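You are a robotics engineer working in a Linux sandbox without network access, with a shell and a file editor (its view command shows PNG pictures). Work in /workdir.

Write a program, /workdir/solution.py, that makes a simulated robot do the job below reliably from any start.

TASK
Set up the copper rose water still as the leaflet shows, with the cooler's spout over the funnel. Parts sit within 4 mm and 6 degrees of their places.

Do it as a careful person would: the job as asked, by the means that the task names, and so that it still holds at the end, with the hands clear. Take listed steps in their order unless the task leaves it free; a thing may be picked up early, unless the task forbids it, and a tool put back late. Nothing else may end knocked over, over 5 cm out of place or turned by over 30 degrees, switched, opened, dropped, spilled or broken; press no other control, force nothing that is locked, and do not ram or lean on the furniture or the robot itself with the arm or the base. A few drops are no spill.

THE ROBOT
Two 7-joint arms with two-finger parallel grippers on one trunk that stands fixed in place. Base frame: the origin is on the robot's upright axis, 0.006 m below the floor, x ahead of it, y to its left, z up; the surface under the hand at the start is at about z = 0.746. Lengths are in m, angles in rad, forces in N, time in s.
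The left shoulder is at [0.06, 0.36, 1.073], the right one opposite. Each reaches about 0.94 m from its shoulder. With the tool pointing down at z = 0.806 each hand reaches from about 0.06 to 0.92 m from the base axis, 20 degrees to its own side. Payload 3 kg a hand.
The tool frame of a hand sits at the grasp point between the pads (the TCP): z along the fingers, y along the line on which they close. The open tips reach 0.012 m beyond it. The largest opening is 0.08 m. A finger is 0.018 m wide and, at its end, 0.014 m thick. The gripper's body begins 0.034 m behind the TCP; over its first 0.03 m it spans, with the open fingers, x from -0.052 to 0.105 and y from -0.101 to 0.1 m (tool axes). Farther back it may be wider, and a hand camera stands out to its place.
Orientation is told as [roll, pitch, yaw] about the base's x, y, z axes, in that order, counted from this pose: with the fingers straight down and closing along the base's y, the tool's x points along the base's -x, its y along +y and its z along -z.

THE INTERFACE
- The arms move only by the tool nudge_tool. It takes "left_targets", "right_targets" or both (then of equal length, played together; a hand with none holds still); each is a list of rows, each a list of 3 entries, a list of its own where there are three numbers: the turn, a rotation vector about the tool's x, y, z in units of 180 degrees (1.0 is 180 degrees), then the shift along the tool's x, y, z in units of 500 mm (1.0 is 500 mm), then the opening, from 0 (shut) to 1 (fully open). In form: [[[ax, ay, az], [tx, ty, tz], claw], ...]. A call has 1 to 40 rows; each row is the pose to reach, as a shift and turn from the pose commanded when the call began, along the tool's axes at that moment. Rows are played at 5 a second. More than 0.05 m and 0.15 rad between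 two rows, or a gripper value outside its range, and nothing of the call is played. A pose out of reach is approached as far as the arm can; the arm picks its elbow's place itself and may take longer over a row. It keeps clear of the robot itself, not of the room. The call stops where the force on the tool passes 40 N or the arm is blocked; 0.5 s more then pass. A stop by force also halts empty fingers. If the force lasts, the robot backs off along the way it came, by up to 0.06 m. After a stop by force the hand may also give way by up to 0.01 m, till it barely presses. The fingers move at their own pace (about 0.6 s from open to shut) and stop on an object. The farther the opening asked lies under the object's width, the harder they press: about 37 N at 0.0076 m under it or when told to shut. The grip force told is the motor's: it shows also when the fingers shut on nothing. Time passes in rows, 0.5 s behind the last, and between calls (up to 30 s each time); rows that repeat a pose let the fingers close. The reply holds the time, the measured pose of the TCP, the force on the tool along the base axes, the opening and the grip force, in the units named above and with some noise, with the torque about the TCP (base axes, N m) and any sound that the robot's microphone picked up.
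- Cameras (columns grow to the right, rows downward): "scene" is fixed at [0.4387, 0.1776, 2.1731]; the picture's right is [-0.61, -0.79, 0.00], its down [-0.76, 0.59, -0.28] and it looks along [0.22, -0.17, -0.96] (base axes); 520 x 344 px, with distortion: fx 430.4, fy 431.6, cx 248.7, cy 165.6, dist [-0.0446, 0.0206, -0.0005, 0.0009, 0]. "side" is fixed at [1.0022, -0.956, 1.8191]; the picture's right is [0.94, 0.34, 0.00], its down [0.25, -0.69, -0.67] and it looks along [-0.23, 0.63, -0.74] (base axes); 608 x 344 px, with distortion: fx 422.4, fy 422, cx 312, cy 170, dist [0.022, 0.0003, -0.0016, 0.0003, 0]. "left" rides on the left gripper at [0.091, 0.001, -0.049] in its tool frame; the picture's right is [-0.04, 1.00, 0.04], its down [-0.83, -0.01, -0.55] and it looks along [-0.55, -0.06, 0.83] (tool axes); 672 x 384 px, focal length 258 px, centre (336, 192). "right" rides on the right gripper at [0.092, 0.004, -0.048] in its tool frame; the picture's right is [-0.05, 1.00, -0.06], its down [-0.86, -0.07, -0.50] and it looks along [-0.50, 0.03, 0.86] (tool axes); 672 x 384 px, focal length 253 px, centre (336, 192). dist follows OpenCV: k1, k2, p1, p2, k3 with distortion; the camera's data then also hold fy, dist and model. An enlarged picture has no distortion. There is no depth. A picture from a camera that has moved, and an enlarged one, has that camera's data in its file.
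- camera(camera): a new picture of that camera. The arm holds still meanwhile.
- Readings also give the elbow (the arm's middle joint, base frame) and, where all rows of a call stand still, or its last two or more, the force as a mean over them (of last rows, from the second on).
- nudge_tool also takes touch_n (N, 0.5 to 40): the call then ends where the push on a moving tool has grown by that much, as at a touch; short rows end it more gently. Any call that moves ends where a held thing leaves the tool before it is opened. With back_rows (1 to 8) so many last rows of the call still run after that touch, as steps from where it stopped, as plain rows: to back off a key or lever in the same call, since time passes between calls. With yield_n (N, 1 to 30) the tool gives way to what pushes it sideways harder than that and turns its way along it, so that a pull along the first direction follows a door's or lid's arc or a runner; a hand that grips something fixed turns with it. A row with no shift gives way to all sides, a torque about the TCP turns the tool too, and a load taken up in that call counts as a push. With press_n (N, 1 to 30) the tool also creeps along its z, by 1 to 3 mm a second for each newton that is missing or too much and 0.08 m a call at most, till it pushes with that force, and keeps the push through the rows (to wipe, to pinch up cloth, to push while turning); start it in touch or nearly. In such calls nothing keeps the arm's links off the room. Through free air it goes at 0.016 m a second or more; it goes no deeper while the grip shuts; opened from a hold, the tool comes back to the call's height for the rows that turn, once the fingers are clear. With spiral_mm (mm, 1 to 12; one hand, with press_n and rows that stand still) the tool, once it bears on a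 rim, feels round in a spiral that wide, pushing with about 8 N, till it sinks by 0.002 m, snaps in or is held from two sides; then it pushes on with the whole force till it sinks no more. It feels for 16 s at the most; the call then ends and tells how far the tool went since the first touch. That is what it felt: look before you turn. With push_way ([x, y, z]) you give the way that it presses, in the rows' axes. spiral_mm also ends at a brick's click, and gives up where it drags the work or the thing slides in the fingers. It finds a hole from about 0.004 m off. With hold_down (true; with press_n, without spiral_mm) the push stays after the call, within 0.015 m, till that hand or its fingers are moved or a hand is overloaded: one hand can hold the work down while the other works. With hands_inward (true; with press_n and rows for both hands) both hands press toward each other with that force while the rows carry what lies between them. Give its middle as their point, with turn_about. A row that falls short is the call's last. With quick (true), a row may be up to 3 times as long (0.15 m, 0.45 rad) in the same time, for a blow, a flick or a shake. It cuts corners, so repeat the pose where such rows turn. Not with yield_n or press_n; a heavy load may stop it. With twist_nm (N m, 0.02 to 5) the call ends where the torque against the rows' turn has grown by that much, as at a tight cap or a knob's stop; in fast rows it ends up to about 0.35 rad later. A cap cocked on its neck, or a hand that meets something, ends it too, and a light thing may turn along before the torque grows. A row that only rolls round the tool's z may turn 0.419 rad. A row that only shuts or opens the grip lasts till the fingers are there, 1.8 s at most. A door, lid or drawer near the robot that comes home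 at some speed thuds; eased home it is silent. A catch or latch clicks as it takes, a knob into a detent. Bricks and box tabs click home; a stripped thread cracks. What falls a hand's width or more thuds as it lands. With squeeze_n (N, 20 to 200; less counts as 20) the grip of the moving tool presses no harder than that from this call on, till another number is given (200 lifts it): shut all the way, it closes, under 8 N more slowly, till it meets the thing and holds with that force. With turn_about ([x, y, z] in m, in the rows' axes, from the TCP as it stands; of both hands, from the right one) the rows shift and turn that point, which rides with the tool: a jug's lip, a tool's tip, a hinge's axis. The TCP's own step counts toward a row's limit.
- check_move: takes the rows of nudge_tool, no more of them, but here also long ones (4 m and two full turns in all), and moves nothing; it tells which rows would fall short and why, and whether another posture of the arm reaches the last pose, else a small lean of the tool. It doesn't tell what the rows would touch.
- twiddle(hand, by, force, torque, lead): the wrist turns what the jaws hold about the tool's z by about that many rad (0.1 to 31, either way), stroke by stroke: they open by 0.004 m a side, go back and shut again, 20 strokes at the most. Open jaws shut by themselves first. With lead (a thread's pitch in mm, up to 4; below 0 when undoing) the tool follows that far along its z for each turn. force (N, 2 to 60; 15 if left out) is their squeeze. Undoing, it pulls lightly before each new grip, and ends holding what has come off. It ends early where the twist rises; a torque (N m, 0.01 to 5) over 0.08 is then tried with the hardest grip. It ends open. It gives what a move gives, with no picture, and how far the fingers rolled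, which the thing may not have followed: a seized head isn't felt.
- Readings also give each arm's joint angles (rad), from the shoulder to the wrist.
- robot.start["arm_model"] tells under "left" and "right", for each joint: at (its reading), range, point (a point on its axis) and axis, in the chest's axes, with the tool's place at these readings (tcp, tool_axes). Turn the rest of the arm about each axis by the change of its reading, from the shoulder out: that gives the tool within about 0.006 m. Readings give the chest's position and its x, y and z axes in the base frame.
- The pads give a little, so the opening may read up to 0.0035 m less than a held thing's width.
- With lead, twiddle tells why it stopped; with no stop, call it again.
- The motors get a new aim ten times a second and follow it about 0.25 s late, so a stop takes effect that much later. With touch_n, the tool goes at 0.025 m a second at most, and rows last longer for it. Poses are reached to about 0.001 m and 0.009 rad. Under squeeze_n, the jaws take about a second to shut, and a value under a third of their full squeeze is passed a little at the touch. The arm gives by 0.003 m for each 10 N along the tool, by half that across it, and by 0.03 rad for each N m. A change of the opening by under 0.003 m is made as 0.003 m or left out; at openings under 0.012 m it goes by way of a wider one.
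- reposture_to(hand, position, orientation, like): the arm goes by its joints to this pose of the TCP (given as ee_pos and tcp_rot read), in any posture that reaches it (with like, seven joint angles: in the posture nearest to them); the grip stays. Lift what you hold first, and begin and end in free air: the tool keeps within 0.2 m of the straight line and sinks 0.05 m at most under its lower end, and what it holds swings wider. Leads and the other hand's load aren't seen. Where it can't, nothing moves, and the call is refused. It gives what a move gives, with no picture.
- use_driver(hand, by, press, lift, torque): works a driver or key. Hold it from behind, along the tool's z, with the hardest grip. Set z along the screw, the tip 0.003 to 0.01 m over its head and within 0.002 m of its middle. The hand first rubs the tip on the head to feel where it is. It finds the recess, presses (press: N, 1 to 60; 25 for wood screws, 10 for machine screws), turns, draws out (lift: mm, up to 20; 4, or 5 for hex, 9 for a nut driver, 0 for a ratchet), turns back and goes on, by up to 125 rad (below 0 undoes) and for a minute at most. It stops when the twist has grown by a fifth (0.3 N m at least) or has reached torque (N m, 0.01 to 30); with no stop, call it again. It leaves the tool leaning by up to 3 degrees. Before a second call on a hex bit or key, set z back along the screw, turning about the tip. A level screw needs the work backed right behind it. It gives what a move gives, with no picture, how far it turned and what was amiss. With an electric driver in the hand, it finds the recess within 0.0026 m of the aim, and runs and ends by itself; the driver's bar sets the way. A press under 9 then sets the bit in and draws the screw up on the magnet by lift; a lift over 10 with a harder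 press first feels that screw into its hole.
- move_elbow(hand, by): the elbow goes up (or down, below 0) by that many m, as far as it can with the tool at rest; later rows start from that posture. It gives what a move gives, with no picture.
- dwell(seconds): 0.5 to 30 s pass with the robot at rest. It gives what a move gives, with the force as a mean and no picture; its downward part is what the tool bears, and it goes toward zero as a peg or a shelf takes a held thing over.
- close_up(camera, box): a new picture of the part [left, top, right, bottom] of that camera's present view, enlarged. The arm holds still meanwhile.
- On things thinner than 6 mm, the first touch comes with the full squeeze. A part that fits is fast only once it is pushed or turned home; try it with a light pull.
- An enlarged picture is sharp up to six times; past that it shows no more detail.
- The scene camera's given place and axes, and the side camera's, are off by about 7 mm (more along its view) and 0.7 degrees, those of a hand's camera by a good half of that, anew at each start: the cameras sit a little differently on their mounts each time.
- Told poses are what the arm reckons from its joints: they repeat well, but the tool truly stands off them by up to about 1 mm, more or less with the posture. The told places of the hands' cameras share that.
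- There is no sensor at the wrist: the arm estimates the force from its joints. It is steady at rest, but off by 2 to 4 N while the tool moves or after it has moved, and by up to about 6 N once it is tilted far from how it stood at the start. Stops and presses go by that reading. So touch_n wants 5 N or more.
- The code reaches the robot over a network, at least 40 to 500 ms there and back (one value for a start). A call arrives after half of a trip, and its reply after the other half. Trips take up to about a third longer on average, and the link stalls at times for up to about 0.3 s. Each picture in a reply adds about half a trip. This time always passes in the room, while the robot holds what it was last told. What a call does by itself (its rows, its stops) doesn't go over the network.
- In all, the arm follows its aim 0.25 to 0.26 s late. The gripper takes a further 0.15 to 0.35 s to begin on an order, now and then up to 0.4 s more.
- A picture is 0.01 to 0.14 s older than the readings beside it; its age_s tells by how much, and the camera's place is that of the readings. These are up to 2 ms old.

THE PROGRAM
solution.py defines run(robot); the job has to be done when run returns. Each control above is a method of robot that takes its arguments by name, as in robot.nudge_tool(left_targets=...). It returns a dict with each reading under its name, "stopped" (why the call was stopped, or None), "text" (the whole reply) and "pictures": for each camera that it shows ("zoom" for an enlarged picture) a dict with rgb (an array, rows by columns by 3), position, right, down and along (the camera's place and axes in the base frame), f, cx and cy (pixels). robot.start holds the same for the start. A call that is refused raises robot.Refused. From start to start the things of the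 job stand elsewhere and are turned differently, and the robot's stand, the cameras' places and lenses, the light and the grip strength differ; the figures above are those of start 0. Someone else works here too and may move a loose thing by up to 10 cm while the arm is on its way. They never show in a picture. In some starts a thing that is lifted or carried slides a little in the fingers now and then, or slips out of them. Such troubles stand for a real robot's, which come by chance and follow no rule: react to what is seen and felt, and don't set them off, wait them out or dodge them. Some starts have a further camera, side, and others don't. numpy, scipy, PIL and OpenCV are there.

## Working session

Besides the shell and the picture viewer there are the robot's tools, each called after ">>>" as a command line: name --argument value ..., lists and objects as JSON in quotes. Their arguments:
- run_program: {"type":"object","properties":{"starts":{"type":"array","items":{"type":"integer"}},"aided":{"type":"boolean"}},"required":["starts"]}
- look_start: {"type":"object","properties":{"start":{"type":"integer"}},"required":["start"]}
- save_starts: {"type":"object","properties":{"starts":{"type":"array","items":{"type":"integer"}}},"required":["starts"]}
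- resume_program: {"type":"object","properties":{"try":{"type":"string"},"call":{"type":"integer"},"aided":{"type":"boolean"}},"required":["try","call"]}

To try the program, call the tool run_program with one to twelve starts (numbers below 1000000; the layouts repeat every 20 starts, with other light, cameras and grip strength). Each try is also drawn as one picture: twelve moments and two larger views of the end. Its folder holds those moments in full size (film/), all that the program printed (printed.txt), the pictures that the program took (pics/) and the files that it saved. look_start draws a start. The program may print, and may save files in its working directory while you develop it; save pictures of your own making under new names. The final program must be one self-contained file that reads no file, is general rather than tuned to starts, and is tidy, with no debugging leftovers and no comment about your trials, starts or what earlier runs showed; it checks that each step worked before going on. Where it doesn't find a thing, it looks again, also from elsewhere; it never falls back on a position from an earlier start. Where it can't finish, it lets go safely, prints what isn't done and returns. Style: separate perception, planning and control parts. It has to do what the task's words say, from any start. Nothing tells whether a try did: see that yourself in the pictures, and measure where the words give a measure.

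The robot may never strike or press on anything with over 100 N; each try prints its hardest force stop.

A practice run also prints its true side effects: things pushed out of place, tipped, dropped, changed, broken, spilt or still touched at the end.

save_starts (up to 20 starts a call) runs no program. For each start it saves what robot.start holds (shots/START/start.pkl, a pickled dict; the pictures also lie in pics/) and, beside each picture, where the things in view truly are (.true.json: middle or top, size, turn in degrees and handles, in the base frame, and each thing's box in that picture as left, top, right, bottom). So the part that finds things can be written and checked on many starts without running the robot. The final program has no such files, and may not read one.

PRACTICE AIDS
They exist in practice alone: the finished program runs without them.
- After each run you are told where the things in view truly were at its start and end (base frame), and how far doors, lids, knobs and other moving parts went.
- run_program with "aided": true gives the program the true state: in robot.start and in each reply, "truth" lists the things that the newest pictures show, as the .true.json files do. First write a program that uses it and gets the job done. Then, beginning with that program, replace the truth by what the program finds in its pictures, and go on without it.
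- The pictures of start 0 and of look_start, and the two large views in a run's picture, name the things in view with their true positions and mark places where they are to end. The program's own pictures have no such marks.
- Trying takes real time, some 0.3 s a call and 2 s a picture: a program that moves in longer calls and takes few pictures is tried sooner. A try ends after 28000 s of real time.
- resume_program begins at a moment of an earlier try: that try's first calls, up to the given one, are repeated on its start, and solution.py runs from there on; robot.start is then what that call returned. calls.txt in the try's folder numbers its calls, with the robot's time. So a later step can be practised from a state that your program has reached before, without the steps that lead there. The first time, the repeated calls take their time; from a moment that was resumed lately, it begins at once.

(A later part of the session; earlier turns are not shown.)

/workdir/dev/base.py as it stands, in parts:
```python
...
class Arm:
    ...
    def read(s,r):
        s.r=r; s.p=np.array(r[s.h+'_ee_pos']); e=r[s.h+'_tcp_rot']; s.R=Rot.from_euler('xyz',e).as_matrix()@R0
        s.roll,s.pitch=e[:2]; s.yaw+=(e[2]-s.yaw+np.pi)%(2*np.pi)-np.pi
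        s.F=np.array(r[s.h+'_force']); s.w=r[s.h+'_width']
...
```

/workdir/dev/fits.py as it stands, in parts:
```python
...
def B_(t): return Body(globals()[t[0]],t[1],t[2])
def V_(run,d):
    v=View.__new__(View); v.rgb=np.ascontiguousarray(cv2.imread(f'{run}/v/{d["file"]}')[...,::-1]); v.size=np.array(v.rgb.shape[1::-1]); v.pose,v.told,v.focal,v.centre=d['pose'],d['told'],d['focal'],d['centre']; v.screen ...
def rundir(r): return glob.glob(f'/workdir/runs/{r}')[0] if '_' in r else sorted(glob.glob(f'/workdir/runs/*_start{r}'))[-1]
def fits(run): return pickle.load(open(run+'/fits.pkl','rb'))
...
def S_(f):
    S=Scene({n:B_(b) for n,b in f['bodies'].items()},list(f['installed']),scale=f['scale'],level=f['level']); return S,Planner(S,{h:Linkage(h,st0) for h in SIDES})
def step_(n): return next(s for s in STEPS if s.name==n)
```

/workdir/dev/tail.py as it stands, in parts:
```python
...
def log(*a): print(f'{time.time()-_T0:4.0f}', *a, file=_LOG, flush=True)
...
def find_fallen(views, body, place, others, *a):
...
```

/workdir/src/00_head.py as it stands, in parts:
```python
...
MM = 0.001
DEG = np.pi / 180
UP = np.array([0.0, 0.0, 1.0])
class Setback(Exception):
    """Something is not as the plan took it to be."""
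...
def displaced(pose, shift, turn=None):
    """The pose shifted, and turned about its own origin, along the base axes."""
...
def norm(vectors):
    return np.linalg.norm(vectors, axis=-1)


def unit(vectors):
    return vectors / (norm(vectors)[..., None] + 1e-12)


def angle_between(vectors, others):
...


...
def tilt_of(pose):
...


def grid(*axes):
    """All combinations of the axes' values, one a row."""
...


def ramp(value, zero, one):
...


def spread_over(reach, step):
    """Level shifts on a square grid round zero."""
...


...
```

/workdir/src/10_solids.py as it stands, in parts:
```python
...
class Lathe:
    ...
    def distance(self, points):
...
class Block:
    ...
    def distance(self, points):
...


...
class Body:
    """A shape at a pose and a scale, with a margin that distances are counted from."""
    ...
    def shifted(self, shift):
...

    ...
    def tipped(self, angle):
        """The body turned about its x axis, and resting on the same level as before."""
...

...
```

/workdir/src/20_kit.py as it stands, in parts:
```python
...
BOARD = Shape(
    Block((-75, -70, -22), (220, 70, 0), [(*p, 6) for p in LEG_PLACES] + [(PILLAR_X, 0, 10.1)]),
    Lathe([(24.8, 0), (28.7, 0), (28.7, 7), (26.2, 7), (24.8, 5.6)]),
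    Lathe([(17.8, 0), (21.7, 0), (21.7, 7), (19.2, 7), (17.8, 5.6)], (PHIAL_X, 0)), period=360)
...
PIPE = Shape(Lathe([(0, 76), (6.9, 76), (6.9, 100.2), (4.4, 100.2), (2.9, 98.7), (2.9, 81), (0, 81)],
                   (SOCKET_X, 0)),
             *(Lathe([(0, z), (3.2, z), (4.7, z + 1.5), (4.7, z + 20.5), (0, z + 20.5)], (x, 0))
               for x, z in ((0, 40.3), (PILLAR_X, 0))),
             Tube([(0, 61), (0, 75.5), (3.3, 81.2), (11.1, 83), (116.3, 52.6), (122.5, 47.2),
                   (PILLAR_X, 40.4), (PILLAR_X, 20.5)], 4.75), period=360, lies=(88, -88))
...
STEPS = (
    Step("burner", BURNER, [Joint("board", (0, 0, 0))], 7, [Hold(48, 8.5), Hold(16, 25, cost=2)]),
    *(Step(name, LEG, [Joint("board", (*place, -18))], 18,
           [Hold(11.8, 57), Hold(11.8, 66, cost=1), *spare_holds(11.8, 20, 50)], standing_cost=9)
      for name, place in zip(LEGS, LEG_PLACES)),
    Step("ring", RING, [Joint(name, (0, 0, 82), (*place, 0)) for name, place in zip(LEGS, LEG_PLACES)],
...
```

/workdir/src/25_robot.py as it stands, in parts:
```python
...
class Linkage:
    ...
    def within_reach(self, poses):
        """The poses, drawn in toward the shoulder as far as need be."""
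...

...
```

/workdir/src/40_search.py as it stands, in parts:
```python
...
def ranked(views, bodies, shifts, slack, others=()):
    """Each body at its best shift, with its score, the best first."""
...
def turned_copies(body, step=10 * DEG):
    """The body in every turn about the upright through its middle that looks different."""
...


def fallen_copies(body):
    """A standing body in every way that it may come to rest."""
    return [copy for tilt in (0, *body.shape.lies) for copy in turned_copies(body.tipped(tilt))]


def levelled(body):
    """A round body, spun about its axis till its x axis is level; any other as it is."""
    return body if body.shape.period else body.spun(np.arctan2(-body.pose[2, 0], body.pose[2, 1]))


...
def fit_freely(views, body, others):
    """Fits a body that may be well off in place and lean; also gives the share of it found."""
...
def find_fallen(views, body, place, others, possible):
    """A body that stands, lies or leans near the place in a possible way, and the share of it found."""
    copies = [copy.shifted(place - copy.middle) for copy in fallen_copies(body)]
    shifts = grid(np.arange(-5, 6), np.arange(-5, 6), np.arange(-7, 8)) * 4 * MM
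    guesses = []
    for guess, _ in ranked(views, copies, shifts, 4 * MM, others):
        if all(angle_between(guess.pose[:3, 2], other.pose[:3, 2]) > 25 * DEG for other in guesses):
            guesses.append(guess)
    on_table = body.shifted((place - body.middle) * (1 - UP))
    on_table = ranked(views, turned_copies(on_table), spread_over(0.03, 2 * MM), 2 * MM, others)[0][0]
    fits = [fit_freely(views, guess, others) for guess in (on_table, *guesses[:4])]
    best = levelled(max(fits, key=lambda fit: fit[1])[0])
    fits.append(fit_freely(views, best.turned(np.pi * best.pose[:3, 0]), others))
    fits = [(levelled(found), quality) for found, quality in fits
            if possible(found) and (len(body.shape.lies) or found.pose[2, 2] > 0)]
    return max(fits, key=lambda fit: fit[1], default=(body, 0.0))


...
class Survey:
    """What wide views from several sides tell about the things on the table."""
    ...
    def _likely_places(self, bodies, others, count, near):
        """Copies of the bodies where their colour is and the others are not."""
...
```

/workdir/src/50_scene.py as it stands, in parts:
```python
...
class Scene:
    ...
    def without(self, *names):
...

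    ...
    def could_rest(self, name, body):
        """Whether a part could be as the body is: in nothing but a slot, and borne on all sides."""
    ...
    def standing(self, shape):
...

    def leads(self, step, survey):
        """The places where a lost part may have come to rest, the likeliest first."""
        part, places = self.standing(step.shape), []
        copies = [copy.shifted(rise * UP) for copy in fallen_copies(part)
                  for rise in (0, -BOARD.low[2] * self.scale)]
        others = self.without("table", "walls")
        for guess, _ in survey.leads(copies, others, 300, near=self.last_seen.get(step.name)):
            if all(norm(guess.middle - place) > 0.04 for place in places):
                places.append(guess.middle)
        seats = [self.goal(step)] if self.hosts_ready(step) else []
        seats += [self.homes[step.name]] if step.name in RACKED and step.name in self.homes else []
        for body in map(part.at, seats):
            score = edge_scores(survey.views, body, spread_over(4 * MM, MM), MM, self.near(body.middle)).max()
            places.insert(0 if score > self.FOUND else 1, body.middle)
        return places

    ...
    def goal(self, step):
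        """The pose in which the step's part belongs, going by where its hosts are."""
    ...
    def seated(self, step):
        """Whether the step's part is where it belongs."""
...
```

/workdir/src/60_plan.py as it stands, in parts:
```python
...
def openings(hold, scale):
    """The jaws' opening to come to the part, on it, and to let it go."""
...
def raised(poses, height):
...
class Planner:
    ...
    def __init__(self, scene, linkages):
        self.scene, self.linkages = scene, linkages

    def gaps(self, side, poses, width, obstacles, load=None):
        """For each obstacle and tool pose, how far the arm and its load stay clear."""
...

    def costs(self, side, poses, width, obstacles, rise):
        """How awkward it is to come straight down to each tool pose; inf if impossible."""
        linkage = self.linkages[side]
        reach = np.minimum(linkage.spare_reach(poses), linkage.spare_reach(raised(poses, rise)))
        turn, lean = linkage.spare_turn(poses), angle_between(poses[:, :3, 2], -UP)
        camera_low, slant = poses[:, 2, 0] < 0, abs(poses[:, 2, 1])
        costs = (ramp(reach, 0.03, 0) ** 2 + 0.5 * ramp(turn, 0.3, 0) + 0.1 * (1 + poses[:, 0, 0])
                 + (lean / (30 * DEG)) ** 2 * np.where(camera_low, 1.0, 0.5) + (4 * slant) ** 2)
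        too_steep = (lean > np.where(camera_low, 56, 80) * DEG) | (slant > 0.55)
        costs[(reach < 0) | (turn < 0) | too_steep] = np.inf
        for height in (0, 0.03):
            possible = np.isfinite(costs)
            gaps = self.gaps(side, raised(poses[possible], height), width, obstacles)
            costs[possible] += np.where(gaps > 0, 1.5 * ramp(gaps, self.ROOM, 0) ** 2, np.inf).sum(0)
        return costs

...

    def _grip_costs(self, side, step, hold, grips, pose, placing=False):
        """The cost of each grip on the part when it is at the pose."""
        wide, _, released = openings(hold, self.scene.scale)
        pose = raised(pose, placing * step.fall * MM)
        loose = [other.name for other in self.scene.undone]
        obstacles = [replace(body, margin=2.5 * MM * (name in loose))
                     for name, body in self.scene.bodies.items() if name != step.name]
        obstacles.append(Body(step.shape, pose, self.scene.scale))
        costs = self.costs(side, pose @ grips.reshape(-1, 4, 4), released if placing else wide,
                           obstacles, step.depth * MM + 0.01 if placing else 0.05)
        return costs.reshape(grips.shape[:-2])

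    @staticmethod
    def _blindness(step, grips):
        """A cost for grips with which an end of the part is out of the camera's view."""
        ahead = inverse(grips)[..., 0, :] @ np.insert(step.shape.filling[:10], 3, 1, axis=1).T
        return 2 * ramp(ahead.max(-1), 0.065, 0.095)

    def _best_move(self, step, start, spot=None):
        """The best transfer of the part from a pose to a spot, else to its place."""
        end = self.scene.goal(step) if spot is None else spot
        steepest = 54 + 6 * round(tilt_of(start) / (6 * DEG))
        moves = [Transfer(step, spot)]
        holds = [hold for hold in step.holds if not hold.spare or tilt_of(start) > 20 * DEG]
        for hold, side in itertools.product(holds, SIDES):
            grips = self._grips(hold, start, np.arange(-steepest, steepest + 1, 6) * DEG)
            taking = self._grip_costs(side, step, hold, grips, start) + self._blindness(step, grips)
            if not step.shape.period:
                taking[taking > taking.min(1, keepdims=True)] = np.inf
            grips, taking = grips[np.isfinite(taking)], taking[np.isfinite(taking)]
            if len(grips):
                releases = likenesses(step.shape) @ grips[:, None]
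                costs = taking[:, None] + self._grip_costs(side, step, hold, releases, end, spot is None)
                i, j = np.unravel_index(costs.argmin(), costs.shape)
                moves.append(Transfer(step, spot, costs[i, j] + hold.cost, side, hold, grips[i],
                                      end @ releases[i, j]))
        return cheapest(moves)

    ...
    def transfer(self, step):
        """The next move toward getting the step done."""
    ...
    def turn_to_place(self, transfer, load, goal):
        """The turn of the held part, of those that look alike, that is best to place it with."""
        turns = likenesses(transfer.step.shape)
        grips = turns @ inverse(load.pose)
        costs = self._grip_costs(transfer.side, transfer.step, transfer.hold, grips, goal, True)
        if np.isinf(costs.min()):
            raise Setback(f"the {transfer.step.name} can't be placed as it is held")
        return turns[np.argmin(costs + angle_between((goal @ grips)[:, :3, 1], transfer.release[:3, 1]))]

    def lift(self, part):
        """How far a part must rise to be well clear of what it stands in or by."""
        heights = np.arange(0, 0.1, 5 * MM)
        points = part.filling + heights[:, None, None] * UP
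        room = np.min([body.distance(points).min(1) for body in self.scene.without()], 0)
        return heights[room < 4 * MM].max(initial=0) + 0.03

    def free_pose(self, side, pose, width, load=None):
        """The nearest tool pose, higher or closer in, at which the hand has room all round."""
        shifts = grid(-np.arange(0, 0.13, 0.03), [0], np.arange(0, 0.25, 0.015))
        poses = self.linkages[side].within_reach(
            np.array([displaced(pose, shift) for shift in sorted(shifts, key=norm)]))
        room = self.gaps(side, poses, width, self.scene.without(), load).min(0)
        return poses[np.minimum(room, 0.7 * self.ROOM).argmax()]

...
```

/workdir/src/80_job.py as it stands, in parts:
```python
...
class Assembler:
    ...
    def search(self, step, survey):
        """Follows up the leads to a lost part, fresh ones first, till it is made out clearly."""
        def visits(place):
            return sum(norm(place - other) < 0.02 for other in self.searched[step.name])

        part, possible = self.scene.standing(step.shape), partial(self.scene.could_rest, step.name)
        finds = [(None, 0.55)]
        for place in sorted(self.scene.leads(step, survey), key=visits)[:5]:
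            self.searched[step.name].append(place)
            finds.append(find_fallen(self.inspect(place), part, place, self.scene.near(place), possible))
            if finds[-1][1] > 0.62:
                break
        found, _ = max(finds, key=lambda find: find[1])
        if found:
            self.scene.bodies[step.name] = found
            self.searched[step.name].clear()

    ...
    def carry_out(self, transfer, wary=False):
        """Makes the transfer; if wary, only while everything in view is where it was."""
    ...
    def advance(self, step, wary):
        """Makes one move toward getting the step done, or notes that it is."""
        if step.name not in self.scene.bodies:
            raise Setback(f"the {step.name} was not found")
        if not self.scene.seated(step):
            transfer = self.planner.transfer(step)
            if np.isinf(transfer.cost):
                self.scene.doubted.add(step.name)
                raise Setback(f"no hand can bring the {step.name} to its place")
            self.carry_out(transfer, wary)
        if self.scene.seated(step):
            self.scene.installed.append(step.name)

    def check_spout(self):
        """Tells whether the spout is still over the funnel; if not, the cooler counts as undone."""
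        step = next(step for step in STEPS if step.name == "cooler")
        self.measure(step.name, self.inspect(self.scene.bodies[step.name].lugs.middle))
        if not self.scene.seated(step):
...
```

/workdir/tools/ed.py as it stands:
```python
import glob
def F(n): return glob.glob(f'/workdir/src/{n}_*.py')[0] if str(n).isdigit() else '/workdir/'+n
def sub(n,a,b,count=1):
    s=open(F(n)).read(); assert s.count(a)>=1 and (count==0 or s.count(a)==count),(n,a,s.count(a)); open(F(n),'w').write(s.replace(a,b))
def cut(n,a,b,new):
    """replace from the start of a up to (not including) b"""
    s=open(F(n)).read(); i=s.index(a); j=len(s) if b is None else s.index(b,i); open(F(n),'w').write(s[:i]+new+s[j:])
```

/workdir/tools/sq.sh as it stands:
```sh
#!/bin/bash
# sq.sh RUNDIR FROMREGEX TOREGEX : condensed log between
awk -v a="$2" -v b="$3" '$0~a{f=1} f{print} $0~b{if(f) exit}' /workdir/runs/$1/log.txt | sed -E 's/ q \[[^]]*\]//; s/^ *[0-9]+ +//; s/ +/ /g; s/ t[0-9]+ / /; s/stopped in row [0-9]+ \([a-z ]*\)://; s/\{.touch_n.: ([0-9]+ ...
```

```bash
cd /workdir && PYTHONPATH=tools python - <<'EOF'
from ed import *
sub(60,'''        self.scene, self.linkages = scene, linkages
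''','''        self.scene, self.linkages = scene, linkages
        self.failed = []  # the transfers that ended in a setback
''')
sub(60,'''    def costs(self, side, poses, width, obstacles, rise):''','''    def costs(self, side, poses, width, obstacles, rise, slack=0):''')
sub(60,'''        costs[(reach < 0) | (turn < 0) | too_steep] = np.inf''','''        costs[(reach < -slack) | (turn < -15 * slack) | too_steep] = np.inf''')
sub(60,'''np.where(gaps > 0, 1.5 * ramp(gaps, self.ROOM, 0) ** 2, np.inf).sum(0)''','''np.where(gaps > -slack, 1.5 * ramp(gaps, self.ROOM, 0) ** 2, np.inf).sum(0)''')
cut(60,'''    def _grip_costs(''','''    @staticmethod
    def _blindness''','''    def _grip_costs(self, side, step, hold, grips, pose, placing=False, slack=0):
        """The cost of each grip on the part when it is at the pose."""
        wide, _, released = openings(hold, self.scene.scale)
        pose = raised(pose, placing * step.fall * MM)
        margins = {"walls": 0.012, **{other.name: 2.5 * MM for other in self.scene.undone}}
        obstacles = [replace(body, margin=margins.get(name, 0))
                     for name, body in self.scene.bodies.items() if name != step.name]
        obstacles.append(Body(step.shape, pose, self.scene.scale))
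        costs = self.costs(side, pose @ grips.reshape(-1, 4, 4), released if placing else wide,
                           obstacles, step.depth * MM + 0.01 if placing else 0.05, slack)
        return costs.reshape(grips.shape[:-2])

    def _misgivings(self, step, releases):
        """A cost for letting go with the hand turned as it was in more than one failed transfer."""
        failures = sum(angle_between(releases[..., :3, 0], other.release[:3, 0]) < 20 * DEG
                       for other in self.failed if other.step.name == step.name)
        return 2 * np.maximum(failures - 1, 0)

''')
sub(60,'''                costs = taking[:, None] + self._grip_costs(side, step, hold, releases, end, spot is None)
''','''                costs = (taking[:, None] + self._grip_costs(side, step, hold, releases, end, spot is None)
                         + self._misgivings(step, end @ releases))
''')
cut(60,'''        costs = self._grip_costs(transfer.side, transfer.step, transfer.hold, grips, goal, True)''','''    def lift(''','''        changes = angle_between((goal @ grips)[:, :3, 1], transfer.release[:3, 1])
        for slack in (0, 2 * MM):
            costs = self._grip_costs(transfer.side, transfer.step, transfer.hold, grips, goal, True, slack)
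            if np.isfinite(costs.min()):
                return turns[np.argmin(costs + changes)]
        raise Setback(f"the {transfer.step.name} can't be placed as it is held")

''')
cut(60,'''        """The nearest tool pose, higher or closer in''','''        room = self.gaps(side, poses, width, self.scene.without(), load).min(0)''','''        """The nearest tool pose, higher, closer in or off the wall, at which the hand has room."""
        shifts = grid(-np.arange(0, 0.13, 0.03), [0, -0.04, -0.08], np.arange(0, 0.25, 0.015))
        shifts = shifts[np.argsort(norm(shifts * [1, 4, 1]))]
        poses = self.linkages[side].within_reach(np.array([displaced(pose, shift) for shift in shifts]))
''')
sub(80,'''            self.carry_out(transfer, wary)
        if self.scene.seated(step):
            self.scene.installed.append(step.name)
''','''            try:
                self.carry_out(transfer, wary)
            except Setback:
                self.planner.failed.append(transfer)
                raise
        if self.scene.seated(step):
            self.scene.installed.append(step.name)
''')
EOF
cd dev && python w5.py | head -8; grep -n "margin" ../src/10_solids.py
```

```text
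left 5.537926395857843 [745.8 323.1 826.7   0.   42.   60. ] [ 810.8 -122.8  955.2    0.    42.  -175.8]
[779.8 326.  858.    0.   42.   60. ]
24 25
coil [387.2  20. ]
0 dome 11 43 -0.31630296767836547 [ 716.5   -7.1 1003.4    0.    42.  -107.5]
-0.08 coil 42 43 -7.99999149385518 [779.8 326.  858.    0.   42.   60. ]
-0.16 coil 42 43 -7.99999149385518 [779.8 326.  858.    0.   42.   60. ]
-0.24 coil 42 43 -7.99999149385518 [779.8 326.  858.    0.   42.   60. ]
182:    """A shape at a pose and a scale, with a margin that distances are counted from."""
186:    margin: float = 0.0
214:        return self.shape.distance(self.inner(points)) * self.scale - self.margin
```

```bash
cd /workdir && for s in 2011 5014 2019 5012; do echo "== $s"; tools/sq.sh 024_start$s 'FORCED pipe' '== pipe' | grep -E 'FORCED|leads|fallen|stock|SETBACK' | cut -c1-130; done; cat dev/ff.py
```

```text
== 2011
NOTE FORCED pipe c731 [ 777.5 -381.9 827.3] fall 48
SETBACK dropped for a test
stock #164 scale 0.9444 level 0.7320 missing ['pipe']
leads pipe [ 764. -173. 758.8] [ 846.7 -486.9 783.1] [ 819.8 -104. 972.2] [ 608. -433. 758.8] [ 762. -131. 779.3] [ 830. -176. 758
NOTE fallen #165 PIPE q 0.00 [ 59. 0. 779.3] tilt 0
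NOTE fallen #166 PIPE q 0.00 [ 59. 0. 779.3] tilt 0
NOTE fallen #167 PIPE q 0.25 [ 808.3 -109.9 919. ] tilt 93
NOTE fallen #168 PIPE q 0.00 [ 59. 0. 779.3] tilt 0
NOTE fallen #169 PIPE q 0.28 [ 762.4 -113. 790.5] tilt 6
SETBACK the pipe was not found
stock #170 scale 0.9444 level 0.7320 missing ['pipe']
leads pipe [ 764. -173. 758.8] [ 846.7 -486.9 783.1] [ 819.8 -104. 972.2] [ 608. -433. 758.8] [ 762. -131. 779.3] [ 809. -141. 758
NOTE fallen #171 PIPE q 0.00 [ 59. 0. 779.3] tilt 0
NOTE fallen #172 PIPE q 0.00 [ 59. 0. 779.3] tilt 0
NOTE fallen #173 PIPE q 0.00 [ 59. 0. 779.3] tilt 0
NOTE fallen #174 PIPE q 0.00 [ 59. 0. 779.3] tilt 0
NOTE fallen #175 PIPE q 0.28 [835.6 -80. 806.6] tilt 104
SETBACK the pipe was not found
stock #177 scale 0.9444 level 0.7320 missing ['pipe']
leads pipe [ 764. -173. 758.8] [ 846.7 -486.9 783.1] [ 819.8 -104. 972.2] [ 611. -437. 758.8] [ 766. -117. 779.3] [ 813. -203. 758
NOTE fallen #178 PIPE q 0.87 [ 812.1 -465.2 748. ] tilt 91
== 5014
NOTE FORCED pipe c613 [ 739. -312.2 920.8] fall 124
SETBACK dropped for a test
stock #156 scale 0.9767 level 0.7479 missing ['pipe']
leads pipe [ 697. -279. 775.6] [ 834.7 -522.8 800.7] [ 810.4 -152.7 996.8] [ 726. -203. 775.6] [ 741. -271. 775.6] [ 639. -325. 77
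NOTE fallen #157 PIPE q 0.00 [ 61. 0. 796.8] tilt 0
NOTE fallen #158 PIPE q 0.00 [ 61. 0. 796.8] tilt 0
NOTE fallen #159 PIPE q 0.28 [ 788.6 -162.9 920. ] tilt 72
NOTE fallen #160 PIPE q 0.00 [ 61. 0. 796.8] tilt 0
NOTE fallen #161 PIPE q 0.00 [ 61. 0. 796.8] tilt 0
SETBACK the pipe was not found
stock #163 scale 0.9767 level 0.7479 missing ['pipe']
leads pipe [ 700. -281. 775.6] [ 834.7 -522.8 800.7] [ 810.4 -152.7 996.8] [ 743. -208. 775.6] [ 648. -298. 775.6] [ 748. -276. 77
NOTE fallen #164 PIPE q 0.00 [ 61. 0. 796.8] tilt 0
NOTE fallen #165 PIPE q 0.31 [ 805.9 -200.6 828. ] tilt 94
NOTE fallen #166 PIPE q 0.00 [ 61. 0. 796.8] tilt 0
NOTE fallen #167 PIPE q 0.00 [ 61. 0. 796.8] tilt 0
NOTE fallen #168 PIPE q 0.29 [ 749.3 -163.2 804.8] tilt 2
SETBACK the pipe was not found
stock #170 scale 0.9767 level 0.7479 missing ['pipe']
leads pipe [ 697. -278. 775.6] [ 834.7 -522.8 800.7] [ 810.4 -152.7 996.8] [ 741. -200. 775.6] [ 743. -273. 775.6] [ 651. -298. 77
NOTE fallen #171 PIPE q 0.00 [ 61. 0. 796.8] tilt 0
NOTE fallen #172 PIPE q 0.00 [ 61. 0. 796.8] tilt 0
NOTE fallen #173 PIPE q 0.00 [ 61. 0. 796.8] tilt 0
NOTE fallen #174 PIPE q 0.26 [ 814.4 -216.2 806. ] tilt 1
NOTE fallen #175 PIPE q 0.00 [ 61. 0. 796.8] tilt 0
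SETBACK the pipe was not found
stock #178 scale 0.9767 level 0.7479 missing ['pipe']
leads pipe [ 697. -278. 775.6] [ 834.7 -522.8 800.7] [ 810.4 -152.7 996.8] [ 741. -200. 775.6] [ 743. -273. 775.6] [ 649. -298. 77
NOTE fallen #179 PIPE q 0.00 [ 61. 0. 796.8] tilt 0
NOTE fallen #180 PIPE q 0.85 [ 700.2 -277.1 765.8] tilt 60
== 2019
NOTE FORCED pipe c573 [ 621.9 -197.4 828.3] fall 47
SETBACK dropped for a test
stock #147 scale 0.9443 level 0.7337 missing ['pipe']
leads pipe [ 630. -206. 739.7] [ 880.7 -354.5 784.8] [816. -36.7 974.8] [ 803. -107. 760.5] [ 619. -364. 760.5] [779. 3. 801.8] [7
NOTE fallen #148 PIPE q 0.87 [ 629.2 -206.8 740.1] tilt 90
== 5012
NOTE FORCED pipe c682 [ 730.2 -105.1 979.3] fall 199
SETBACK dropped for a test
stock #157 scale 0.9740 level 0.7314 missing ['pipe']
leads pipe [ 763. -112. 759.] [ 828. -390.7 784.1] [809.7 -37.5 979.1] [ 804. -103. 759.] [775. -79. 801.6] [ 657. -305. 759.] [ 8
NOTE fallen #158 PIPE q 0.84 [ 730.7 -121.4 746.8] tilt 92
from fits import *
import time
for a in sys.argv[1:]:
    r,ids=a.split(':'); run=rundir(r); F,_=fits(run)
    for i in map(int,ids.split(',')):
        f=F[i]; st=[g for g in F[:i] if g['kind']=='stock'][-1]; V=[V_(run,d) for d in f['views']]; a=B_(f['a']); O=[B_(o) for o in f['others']]
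        S=Scene({'table':B_(st['bodies']['table']),**{str(k):o for k,o in enumerate(O)}},scale=st['scale'],level=st['level']); t0=time.time(); seen=[]
        def poss(b):
            p=b.filling; g=np.min([o.distance(p) for o in S.without()],0); r=S.could_rest(b)
            seen.append(f'{tilt_of(b.pose)/DEG:.0f}/{fit_body(V,b,[1e-5]*3,[0]*3,MM,O)[1]:.2f}/{g.min()*1e3:.0f}{"+" if r else "-"}'); return r
        b,q=find_fallen(V,S.standing(a.shape),a.middle,O,poss)
        print(r[:3],r[9:],i,f['a'][0][:6],f'was {f["q"]:.2f} now {q:.2f} tilt {tilt_of(b.pose)/DEG:.0f} |',*dict.fromkeys(seen),f'{time.time()-t0:.0f}s',flush=True)
```

```bash
cd /workdir/dev && python fits.py 2011 3 178 && cp ../pics/m.png ../pics/a.png && python fits.py 5014 3 180 && python -c "
import cv2,numpy as np
cv2.imwrite('../pics/m.png',np.vstack([cv2.imread('../pics/a.png'),cv2.imread('../pics/m.png')]))"
```

```text
(no output)
```

View /workdir/pics/m.png

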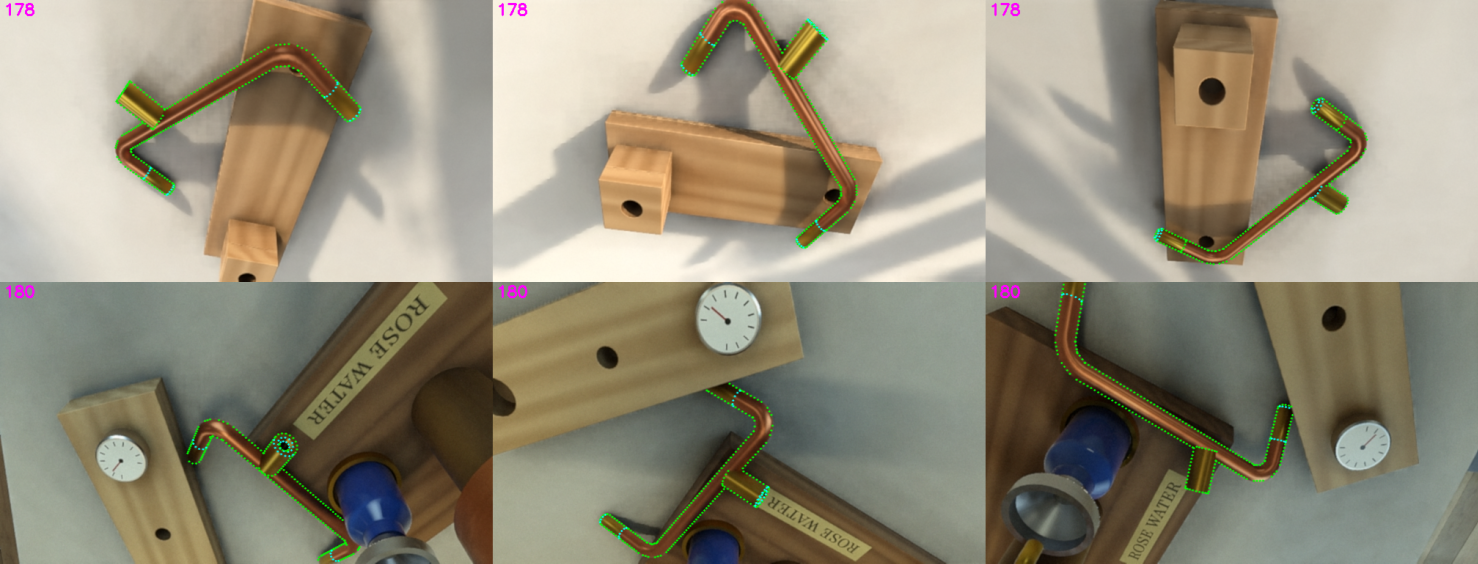

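```bash
cd /workdir && sed -n 1,110p src/30_fit.py; sed -n 178,252p src/10_solids.py
```

```text
# ======================================================================================
# Perception: pictures, and fitting models to their edges
# ======================================================================================

SEEN = 0.45  # the share of a body's outline that must be found to trust its fit


class View:
    """A picture with its camera's pose (x right, y down, z ahead)."""
    DIRECTIONS = 12
    BLACK = 40
    TONES = np.array([[1 / 3, 1.5, 0.5], [1 / 3, -1.5, 0.5], [1 / 3, 0, -1]], np.float32)

    def __init__(self, picture, mount=np.eye(4), screens=()):
        axes = np.stack([picture["right"], picture["down"], picture["along"]], 1)
        self.told = frame(picture["position"])
        self.told[:3, :3] = Rotation.from_matrix(axes).as_matrix()
        self.pose = self.told @ mount
        self.rgb = np.ascontiguousarray(picture["rgb"], np.uint8)
        self.size = np.array(self.rgb.shape[1::-1])
        self.focal = picture["f"]
        self.centre = np.array([picture["cx"], picture["cy"]]) - 0.5
        self.screens = tuple(screens)
        self._responses = {}

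    @property
    def eye(self):
        return self.pose[:3, 3]

    def project(self, points, pose=None):
        pose = self.pose if pose is None else pose
        local = (points - pose[:3, 3]) @ pose[:3, :3]
        return self.centre + self.focal * local[..., :2] / np.maximum(local[..., 2:], 1e-3)

    def shows(self, pixels, margin=2):
        return np.all((pixels >= margin) & (pixels <= self.size - 1 - margin), -1)

    def pixel_size(self, point):
        """How long a pixel is at the point's depth."""
        return max((point - self.eye) @ self.pose[:3, 2], 0.03) / self.focal

    @cached_property
    def smooth(self):
        return cv2.GaussianBlur(self.rgb.astype(np.float32), (0, 0), 0.7) + self.BLACK

    @cached_property
    def unscreened(self):
        """1 where the picture shows the room, 0 where the hand or its load may hide it."""
        mask = np.zeros(self.rgb.shape[:2], np.uint8)
        for body in self.screens:
            for solid in body.shape.solids:
                corners = self.project(body.outer(grid(*zip(solid.low, solid.high))))
                cv2.fillConvexPoly(mask, cv2.convexHull(corners.astype(np.int32)), 1)
        return np.pad(1 - cv2.dilate(mask, np.ones((21, 21)))[1:-1, 1:-1], 1)

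    def lookup(self, points):
        """The row and column at which each point shows, held within the picture."""
        pixels = np.clip(self.project(points) + 0.5, 0, self.size - 1).astype(int)
        return pixels[..., 1], pixels[..., 0]

    def response(self, slack):
        """For each direction, how clearly an edge passes within slack pixels (0 to 255)."""
        if slack not in self._responses:
            tones = cv2.GaussianBlur(np.log(self.smooth) @ self.TONES, (0, 0), 0.3 + 0.3 * slack)
            dx, dy = (cv2.Sobel(tones, -1, *order, scale=1 / 8) for order in ((1, 0), (0, 1)))
            cos, sin = (dx * dx - dy * dy).sum(2), (2 * dx * dy).sum(2)
            power = np.hypot(cos, sin) + 1e-12
            clarity = power / (power + (0.04 / (1 + 0.25 * slack)) ** 2)
            spread = cv2.getStructuringElement(cv2.MORPH_ELLIPSE, (2 * slack + 1,) * 2)
            maps = []
            for angle in np.arange(self.DIRECTIONS, dtype=np.float32) * 2 * np.pi / self.DIRECTIONS:
                agree = np.maximum(cos * np.cos(angle) + sin * np.sin(angle), 0) / power
                maps.append(cv2.GaussianBlur(cv2.dilate(clarity * agree ** 4, spread),
                                             (0, 0), 0.3 + 0.5 * slack))
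            self._responses[slack] = np.uint8(255 * np.array(maps))
        return self._responses[slack]

    def trace(self, body, step, others=()):
        """A body's visible edges: points of its shape, pixels, normals and outline flags."""
        points, along, outline = body.visible_edges(self.eye, step, (*self.screens, *others))
        pixels = self.project(body.outer(points))
        run = self.project(body.outer(points + 0.1 * MM * along)) - pixels
        return points, pixels, unit(run[:, ::-1] * [1, -1]), outline


class EdgeMatch:
    """A body's edge points in one view, each with the picture's edges that pass near it."""

    def __init__(self, view, body, reach, others=()):
        self.view, self.pixel = view, view.pixel_size(body.middle)
        span = int(reach / self.pixel) + 4
        traced = view.trace(body, np.clip(5 * self.pixel, MM, 4 * MM), others)
        keep = view.shows(traced[1], 4)
        self.points, self.pixels, self.normals, self.outline = (c[keep] for c in traced)
        self.offsets = self.strengths = np.zeros((0, 1))
        if keep.any():
            self._find_edges(span)

    def _find_edges(self, span):
        steps = np.arange(-span - 2, span + 3)
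        across = self.pixels[:, None] + steps[:, None] * self.normals[:, None]
        beside = self.normals[:, None, ::-1] * [1, -1]
        profile = np.mean([cv2.remap(self.view.smooth, (across + k * beside).astype(np.float32),
                                     None, cv2.INTER_LINEAR, borderMode=cv2.BORDER_REPLICATE)
                           for k in (-2, -1, 0, 1, 2)], 0)
        rise, level = (profile[:, 2:] - profile[:, :-2]) / 2, profile[:, 2:-2]
        before, here, after = (norm(slope / level @ View.TONES)
                               for slope in (rise[:, :-2], rise[:, 1:-1], rise[:, 2:]))
        peaks = np.where((here > before) & (here >= after) & (here > 0.010), here, 0)
        place = steps[2:-2] + 0.5 * (before - after) / np.minimum(before - 2 * here + after, -1e-9)


@dataclass(frozen=True, eq=False)
class Body:
    """A shape at a pose and a scale, with a margin that distances are counted from."""
    shape: Shape
    pose: np.ndarray
    scale: float = 1.0
    margin: float = 0.0

    def at(self, pose):
        return replace(self, pose=pose)

    def shifted(self, shift):
        return self.at(displaced(self.pose, shift))

    def turned(self, turn):
        """The body turned about its middle by a rotation vector."""
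        return self.at(displaced(frame(self.middle), 0, turn) @ frame(-self.middle) @ self.pose)

    def spun(self, angle):
        """The body turned about its own axis."""
        return self.at(self.pose @ frame(yaw=angle))

    def tipped(self, angle):
        """The body turned about its x axis, and resting on the same level as before."""
        body = self.turned(angle * self.pose[:3, 0])
        return body.shifted((self.bottom - body.bottom) * UP)

    def outer(self, points):
        return carry(self.pose, np.asarray(points) * self.scale)

    def inner(self, points):
        return (points - self.pose[:3, 3]) @ self.pose[:3, :3] / self.scale

    def distance(self, points):
        return self.shape.distance(self.inner(points)) * self.scale - self.margin

    @property
    def origin(self):
        return self.pose[:3, 3]

    @property
    def corners(self):
        return self.outer(grid(*zip(self.shape.low, self.shape.high)))

    @property
    def middle(self):
        return self.outer(self.shape.middle)

    @property
    def filling(self):
        return self.outer(self.shape.filling)

    @property
    def lugs(self):
        return replace(self, shape=self.shape.lugs)

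    @property
    def bottom(self):
        """The height of its lowest point."""
        from_afar = self.inner(self.middle + [7.0, 3.0, 0])
        return self.outer(self.shape.edges(from_afar, MM)[0])[:, 2].min()

    @property
    def upright(self):
        return tilt_of(self.pose) < 6 * DEG

    def visible_edges(self, eye, step, others=()):
        """The edges that an eye sees past the other bodies, in the shape's frame."""
        edges = self.shape.edges(self.inner(eye), step)
        for body in (self, *others):
            hidden = body.shape.hides(body.inner(self.outer(edges[0])), body.inner(eye))
            edges = tuple(column[~hidden] for column in edges)
        return edges
```

```bash
cd /workdir/dev && cat > leadb.py <<'EOF'
from fits import *
import time
def cases():
    for run in sorted(glob.glob('/workdir/runs/0[2-9]*_start*')):
        if not os.path.exists(run+'/fits.pkl') or not os.path.isdir(run+'/v'): continue
        F,_=fits(run); done=[]
        for i,f in enumerate(F):
            if f['kind']=='fallen' and f['q']>.68:
                b=B_(f['b'])
                if any(norm(b.middle-m)<.01 for m in done): continue
                done.append(b.middle)
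                j=[k for k in range(i) if F[k]['kind']=='stock'][-1]
                k=next((k for k in range(i,len(F)) if F[k]['kind']=='plan'),None)
                if k is None: continue
                name=[n for n,t in F[k]['bodies'].items() if norm(B_(t).middle-b.middle)<.002 and t[0]==f['b'][0]]
                if name: yield run,j,i,k,name[0]
if __name__=='__main__':
    C=list(cases()); R=[]
    for run,j,i,k,name in C[int(sys.argv[1])::int(sys.argv[2])]:
        F,_=fits(run); S,_=S_(F[k]); b=S.bodies.pop(name); S.installed=[n for n in S.installed if n!=name]
        seen=[f for f in F[:i] if f['kind'] in('load','fit') and f['name']==name]
        import re
        m=re.findall(r'NOTE FORCED '+name+r' c\d+ \[([^\]]*)\]',open(run+'/log.txt').read())
        if m: S.last_seen[name]=np.array(m[-1].split(),float)/1e3
        elif seen: S.last_seen[name]=B_(seen[-1]['b']).middle
        t0=time.time(); sv=Survey([V_(run,d) for d in F[j]['views']],S.bodies['table'])
        S.hosts_ready=lambda s:False
        L=S.leads(step_(name),sv); d=[norm((p-b.middle)[:2]) for p in L]; r=next((n for n,x in enumerate(d) if x<.022),99)
        print(f'{run[14:17]}/{run[23:]}:{name.split()[-1]}:{tilt_of(b.pose)/DEG:.0f}={r}',end=' ',flush=True); R.append(r)
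    print('\n',len(R),'first',sum(r==0 for r in R),'top3',sum(r<3 for r in R),'top9',sum(r<9 for r in R),f'{time.time()-t0:.0f}s')
EOF
(python leadb.py 0 2 > /tmp/l0 2>&1 &) ; timeout 560 python leadb.py 1 2; sleep 10; cat /tmp/l0
```

```text
020/1008:boiler:0=0 020/2009:plate:0=0 020/2009:phial:0=0 020/3015:phial:0=0 020/3015:phial:0=0 020/4018:funnel:179=0 021/14:cooler:0=0 021/15:phial:0=0 021/19:coil:179=0 022/32:column:0=0 023/1004:leg:0=0 023/1004:leg:7=0 023/1004:funnel:62=0 023/1010:leg:0=0 023/1010:leg:0=0 023/2001:leg:0=0 023/2007:burner:0=0 023/2007:pipe:90=0 023/3002:boiler:0=0 023/7006:cooler:0=0 023/7006:thermometer:0=0 024/2000:pillar:90=0 024/2011:cooler:0=0 024/2019:pillar:90=0 024/3016:phial:90=0 024/3016:coil:0=0 024/3018:phial:90=0 024/3018:cooler:90=0 024/5012:plate:0=0 024/5012:pipe:92=99 024/5014:pipe:60=0 
 31 first 30 top3 30 top9 30 20s
020/1008:leg:0=0 020/2009:leg:0=0 020/2009:sieve:0=0 020/3015:leg:90=0 020/3015:column:0=0 020/4018:ring:0=0 021/14:boiler:0=0 021/15:column:0=0 021/18:plate:1=0 022/29:phial:0=0 022/35:dome:0=0 023/1004:leg:0=0 023/1004:dome:0=0 023/1004:thermometer:1=0 023/1010:leg:0=0 023/2001:burner:0=0 023/2001:pillar:90=0 023/2007:pillar:0=0 023/3002:boiler:0=0 023/4003:pillar:91=0 023/7006:funnel:62=0 024/2000:boiler:0=0 024/2011:pillar:90=0 024/2011:pipe:91=13 024/2019:pipe:90=0 024/3016:cooler:0=0 024/3018:plate:0=0 024/3018:funnel:62=0 024/5012:leg:0=0 024/5012:dome:0=0 
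```

```bash
cd /workdir/dev && cat > leadc.py <<'EOF'
from leadb import *
for run,j,i,k,name in cases():
    if name!='pipe': continue
    F,_=fits(run); S,_=S_(F[k]); b=S.bodies.pop(name)
    sv=Survey([V_(run,d) for d in F[j]['views']],S.bodies['table']); O=S.without('table','walls')
    part=S.standing(PIPE); copies=[c.shifted(r*UP) for c in fallen_copies(part) for r in (0,-BOARD.low[2]*S.scale)]
    print(run[14:],'true edge',round(ranked(sv.views,[b],spread_over(.003,.003),.003)[0][1],2),'share',[round(s,2) for g,s in sv._likely_places([b],O,300,None) if norm(g.middle-b.middle)<.015])
    LP=sv._likely_places(copies,O,300,b.middle); print('  cands',[(n,round(s,2),round(norm(g.filling-b.filling).max()*1e3)) for n,(g,s) in enumerate(LP) if norm(g.filling-b.filling).max()<.035],'range',round(LP[0][1],2),round(LP[-1][1],2))
    for g,s in sv.leads(copies,O,300,near=b.middle)[:3]: print('  ',np.round(g.middle*1e3),round(s,2),round(ranked(sv.views,[g],np.zeros((1,3)),.003)[0][1],2),round(norm(g.filling-b.filling).max()*1e3))
EOF
timeout 560 python leadc.py | sed 's/np.float[0-9]*//g'
```

```text
023_start2007 true edge 0.79 share [(0.71)]
  cands [(67, (0.71), 6), (140, (0.65), 24)] range 0.86 0.55
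   [ 770. -187.  746.] 0.71 0.78 4
   [ 763. -186.  746.] 0.65 0.56 21
   [816. -12. 768.] 0.8 0.44 332
024_start2011 true edge 0.73 share [(0.69)]
  cands [] range 0.71 0.52
   [ 611. -437.  759.] 0.68 0.41 319
   [ 768. -160.  759.] 0.63 0.43 402
   [ 834. -488.  759.] 0.6 0.45 133
024_start2019 true edge 0.79 share [(0.71)]
  cands [(60, (0.71), 8), (158, (0.64), 16)] range 0.8 0.56
   [ 630. -206.  740.] 0.71 0.77 2
   [ 628. -212.  740.] 0.64 0.55 16
   [ 800. -126.  760.] 0.79 0.42 264
024_start5012 true edge 0.78 share [(0.87)]
  cands [] range 0.91 0.62
   [ 763. -112.  759.] 0.88 0.49 138
   [ 771. -108.  759.] 0.9 0.48 139
   [ 789. -112.  759.] 0.91 0.44 102
024_start5012 true edge 0.8 share [(0.72)]
  cands [(119, (0.7), 10), (135, (0.69), 10)] range 0.85 0.59
   [ 674. -136.  738.] 0.69 0.7 10
   [ 671. -139.  738.] 0.7 0.68 9
   [ 789. -115.  759.] 0.85 0.43 162
024_start5014 true edge 0.77 share [(0.75)]
  cands [(160, (0.73), 24), (244, (0.68), 27), (262, (0.67), 28)] range 0.87 0.64
   [ 697. -278.  776.] 0.73 0.56 25
   [ 741. -200.  776.] 0.85 0.44 203
   [ 740. -208.  776.] 0.83 0.44 187
```

```bash
cd /workdir/dev && cat > leadd.py <<'EOF'
from leadb import *
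for run,j,i,k,name in cases():
    if name!='pipe' or run[-4:] not in ('2011','5012','5014'): continue
    F,_=fits(run); S,_=S_(F[k]); b=S.bodies.pop(name)
    V=[V_(run,d) for d in F[j]['views']]; t0=time.time()
    part=S.standing(PIPE); copies=[c.shifted(r*UP+(b.middle+[.04,.052,0]-c.middle)*(1-UP)) for c in fallen_copies(part) for r in (0.005,.016)]
    R=ranked(V,copies,spread_over(.15,.006),.004)
    print(run[14:],[(round(s,2),round(norm(g.filling-b.filling).max()*1e3)) for g,s in R[:5]],time.time()-t0,flush=True)
EOF
timeout 560 python leadd.py | sed 's/np.float[0-9]*//g'
```

```text
024_start2011 [((0.64), 21), ((0.58), 24), ((0.58), 21), ((0.54), 20), ((0.52), 290)] 33.37291169166565
024_start5012 [((0.66), 20), ((0.64), 23), ((0.56), 20), ((0.55), 23), ((0.51), 32)] 49.876147747039795
024_start5012 [((0.65), 11), ((0.63), 11), ((0.5), 283), ((0.5), 279), ((0.5), 277)] 47.61642789840698
024_start5014 [((0.57), 19), ((0.52), 130), ((0.52), 130), ((0.51), 23), ((0.51), 28)] 45.06767678260803
```

```bash
cd /workdir && PYTHONPATH=tools python - <<'EOF'
from ed import *
cut(50,'''    def leads(self, step, survey):''','''        seats = [self.goal(step)] if''','''    def leads(self, step, survey, thorough=False):
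        """The places where a lost part may have come to rest, the likeliest first."""
        part, last_seen, places = self.standing(step.shape), self.last_seen.get(step.name), []
        if thorough and last_seen is not None:
            copies = [copy.shifted((last_seen - copy.middle) * (1 - UP) + rise * MM * UP)
                      for copy in fallen_copies(part) for rise in (5, 16)]
            places.append(ranked(survey.views, copies, spread_over(0.15, 6 * MM), 4 * MM)[0][0].middle)
        copies = [copy.shifted(rise * UP) for copy in fallen_copies(part)
                  for rise in (0, -BOARD.low[2] * self.scale)]
        for guess, _ in survey.leads(copies, self.without("table", "walls"), 300, near=last_seen):
            if all(norm(guess.middle - place) > 0.04 for place in places):
                places.append(guess.middle)
''')
sub(80,'''        for place in sorted(self.scene.leads(step, survey), key=visits)[:5]:
''','''        leads = self.scene.leads(step, survey, thorough=bool(self.searched[step.name]))
        for place in sorted(leads, key=visits)[:5]:
''')
cut(40,'''def fallen_copies(body):''','''def levelled''','''def fallen_copies(body, leans=(0,)):
    """A standing body in every way that it may come to rest, lying flat or propped up by the leans."""
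    tilts = [tilt + lean for tilt in body.shape.lies for lean in leans]
    return [copy for tilt in (0, *tilts) for copy in turned_copies(body.tipped(tilt))]


''')
sub(40,'''    copies = [copy.shifted(place - copy.middle) for copy in fallen_copies(body)]''','''    copies = [copy.shifted(place - copy.middle) for copy in fallen_copies(body, (0, -25 * DEG, 25 * DEG))]''')
EOF
cd dev && cat > ff.py <<'EOF'
from fits import *
import time
for a in sys.argv[1:]:
    r,ids=a.split(':'); run=rundir(r); F,_=fits(run)
    for i in map(int,ids.split(',')):
        f=F[i]; st=[g for g in F[:i] if g['kind']=='stock'][-1]; V=[V_(run,d) for d in f['views']]; a=B_(f['a']); O=[B_(o) for o in f['others']]
        S,_=S_(st); name=[s.name for s in STEPS if s.shape is a.shape and s.name not in S.installed][0]; S.bodies.pop(name,None); t0=time.time()
        b,q=find_fallen(V,S.standing(a.shape),a.middle,O,partial(S.could_rest,name))
        print(r,i,name,f'was {f["q"]:.2f} now {q:.2f} tilt {tilt_of(b.pose)/DEG:.0f}',f'{time.time()-t0:.0f}s',flush=True)
EOF
timeout 560 python ff.py 5014:157,164,171 2011:166,178 5012:158
```

```text
5014 157 pipe was 0.00 now 0.82 tilt 60 18s
5014 164 pipe was 0.00 now 0.00 tilt 0 18s
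5014 171 pipe was 0.00 now 0.00 tilt 0 20s
2011 166 pipe was 0.00 now 0.00 tilt 0 20s
2011 178 pipe was 0.87 now 0.88 tilt 91 19s
5012 158 pipe was 0.84 now 0.81 tilt 91 22s
```

```bash
cd /workdir/dev && cat > ff2.py <<'EOF'
from fits import *
run=rundir('5014'); F,_=fits(run); T=B_(F[180]['b'])
for i in (164,171):
    f=F[i]; st=[g for g in F[:i] if g['kind']=='stock'][-1]; V=[V_(run,d) for d in f['views']]; a=B_(f['a']); O=[B_(o) for o in f['others']]
    S,_=S_(st); body=S.standing(PIPE); place=a.middle
    copies = [copy.shifted(place - copy.middle) for copy in fallen_copies(body, (0, -25 * DEG, 25 * DEG))]
    shifts = grid(np.arange(-5, 6), np.arange(-5, 6), np.arange(-7, 8)) * 4 * MM
    R=ranked(V, copies, shifts, 4 * MM, O)
    print([(round(s,2),round(norm(g.filling-T.filling).max()*1e3)) for g,s in R[:5]])
    b,q=fit_freely(V,R[0][0],O); print(q,norm(b.filling-T.filling).max()*1e3,S.could_rest('pipe',b))
    p=b.filling; g=np.min([o.distance(p) for o in S.without('pipe')],0); bearing = (p[g < 6 * MM] - p.mean(0)) @ unit(spread_over(1, 0.5)).T
    print(len(p),g.min()*1e3,bearing.max(0).min()*1e3,(g<6*MM).sum())
EOF
python ff2.py | sed 's/np.float[0-9]*//g'
```

```text
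[((0.49), 117), ((0.48), 115), ((0.48), 145), ((0.47), 111), ((0.47), 163)]
0.4452409135299625 116.48772195252285 False
120 -12.401738981875354 0.0 120
[((0.54), 205), ((0.53), 160), ((0.53), 214), ((0.5), 219), ((0.5), 218)]
0.36120935662188847 169.73573872752507 False
120 -14.971790512127047 0.0 81
```

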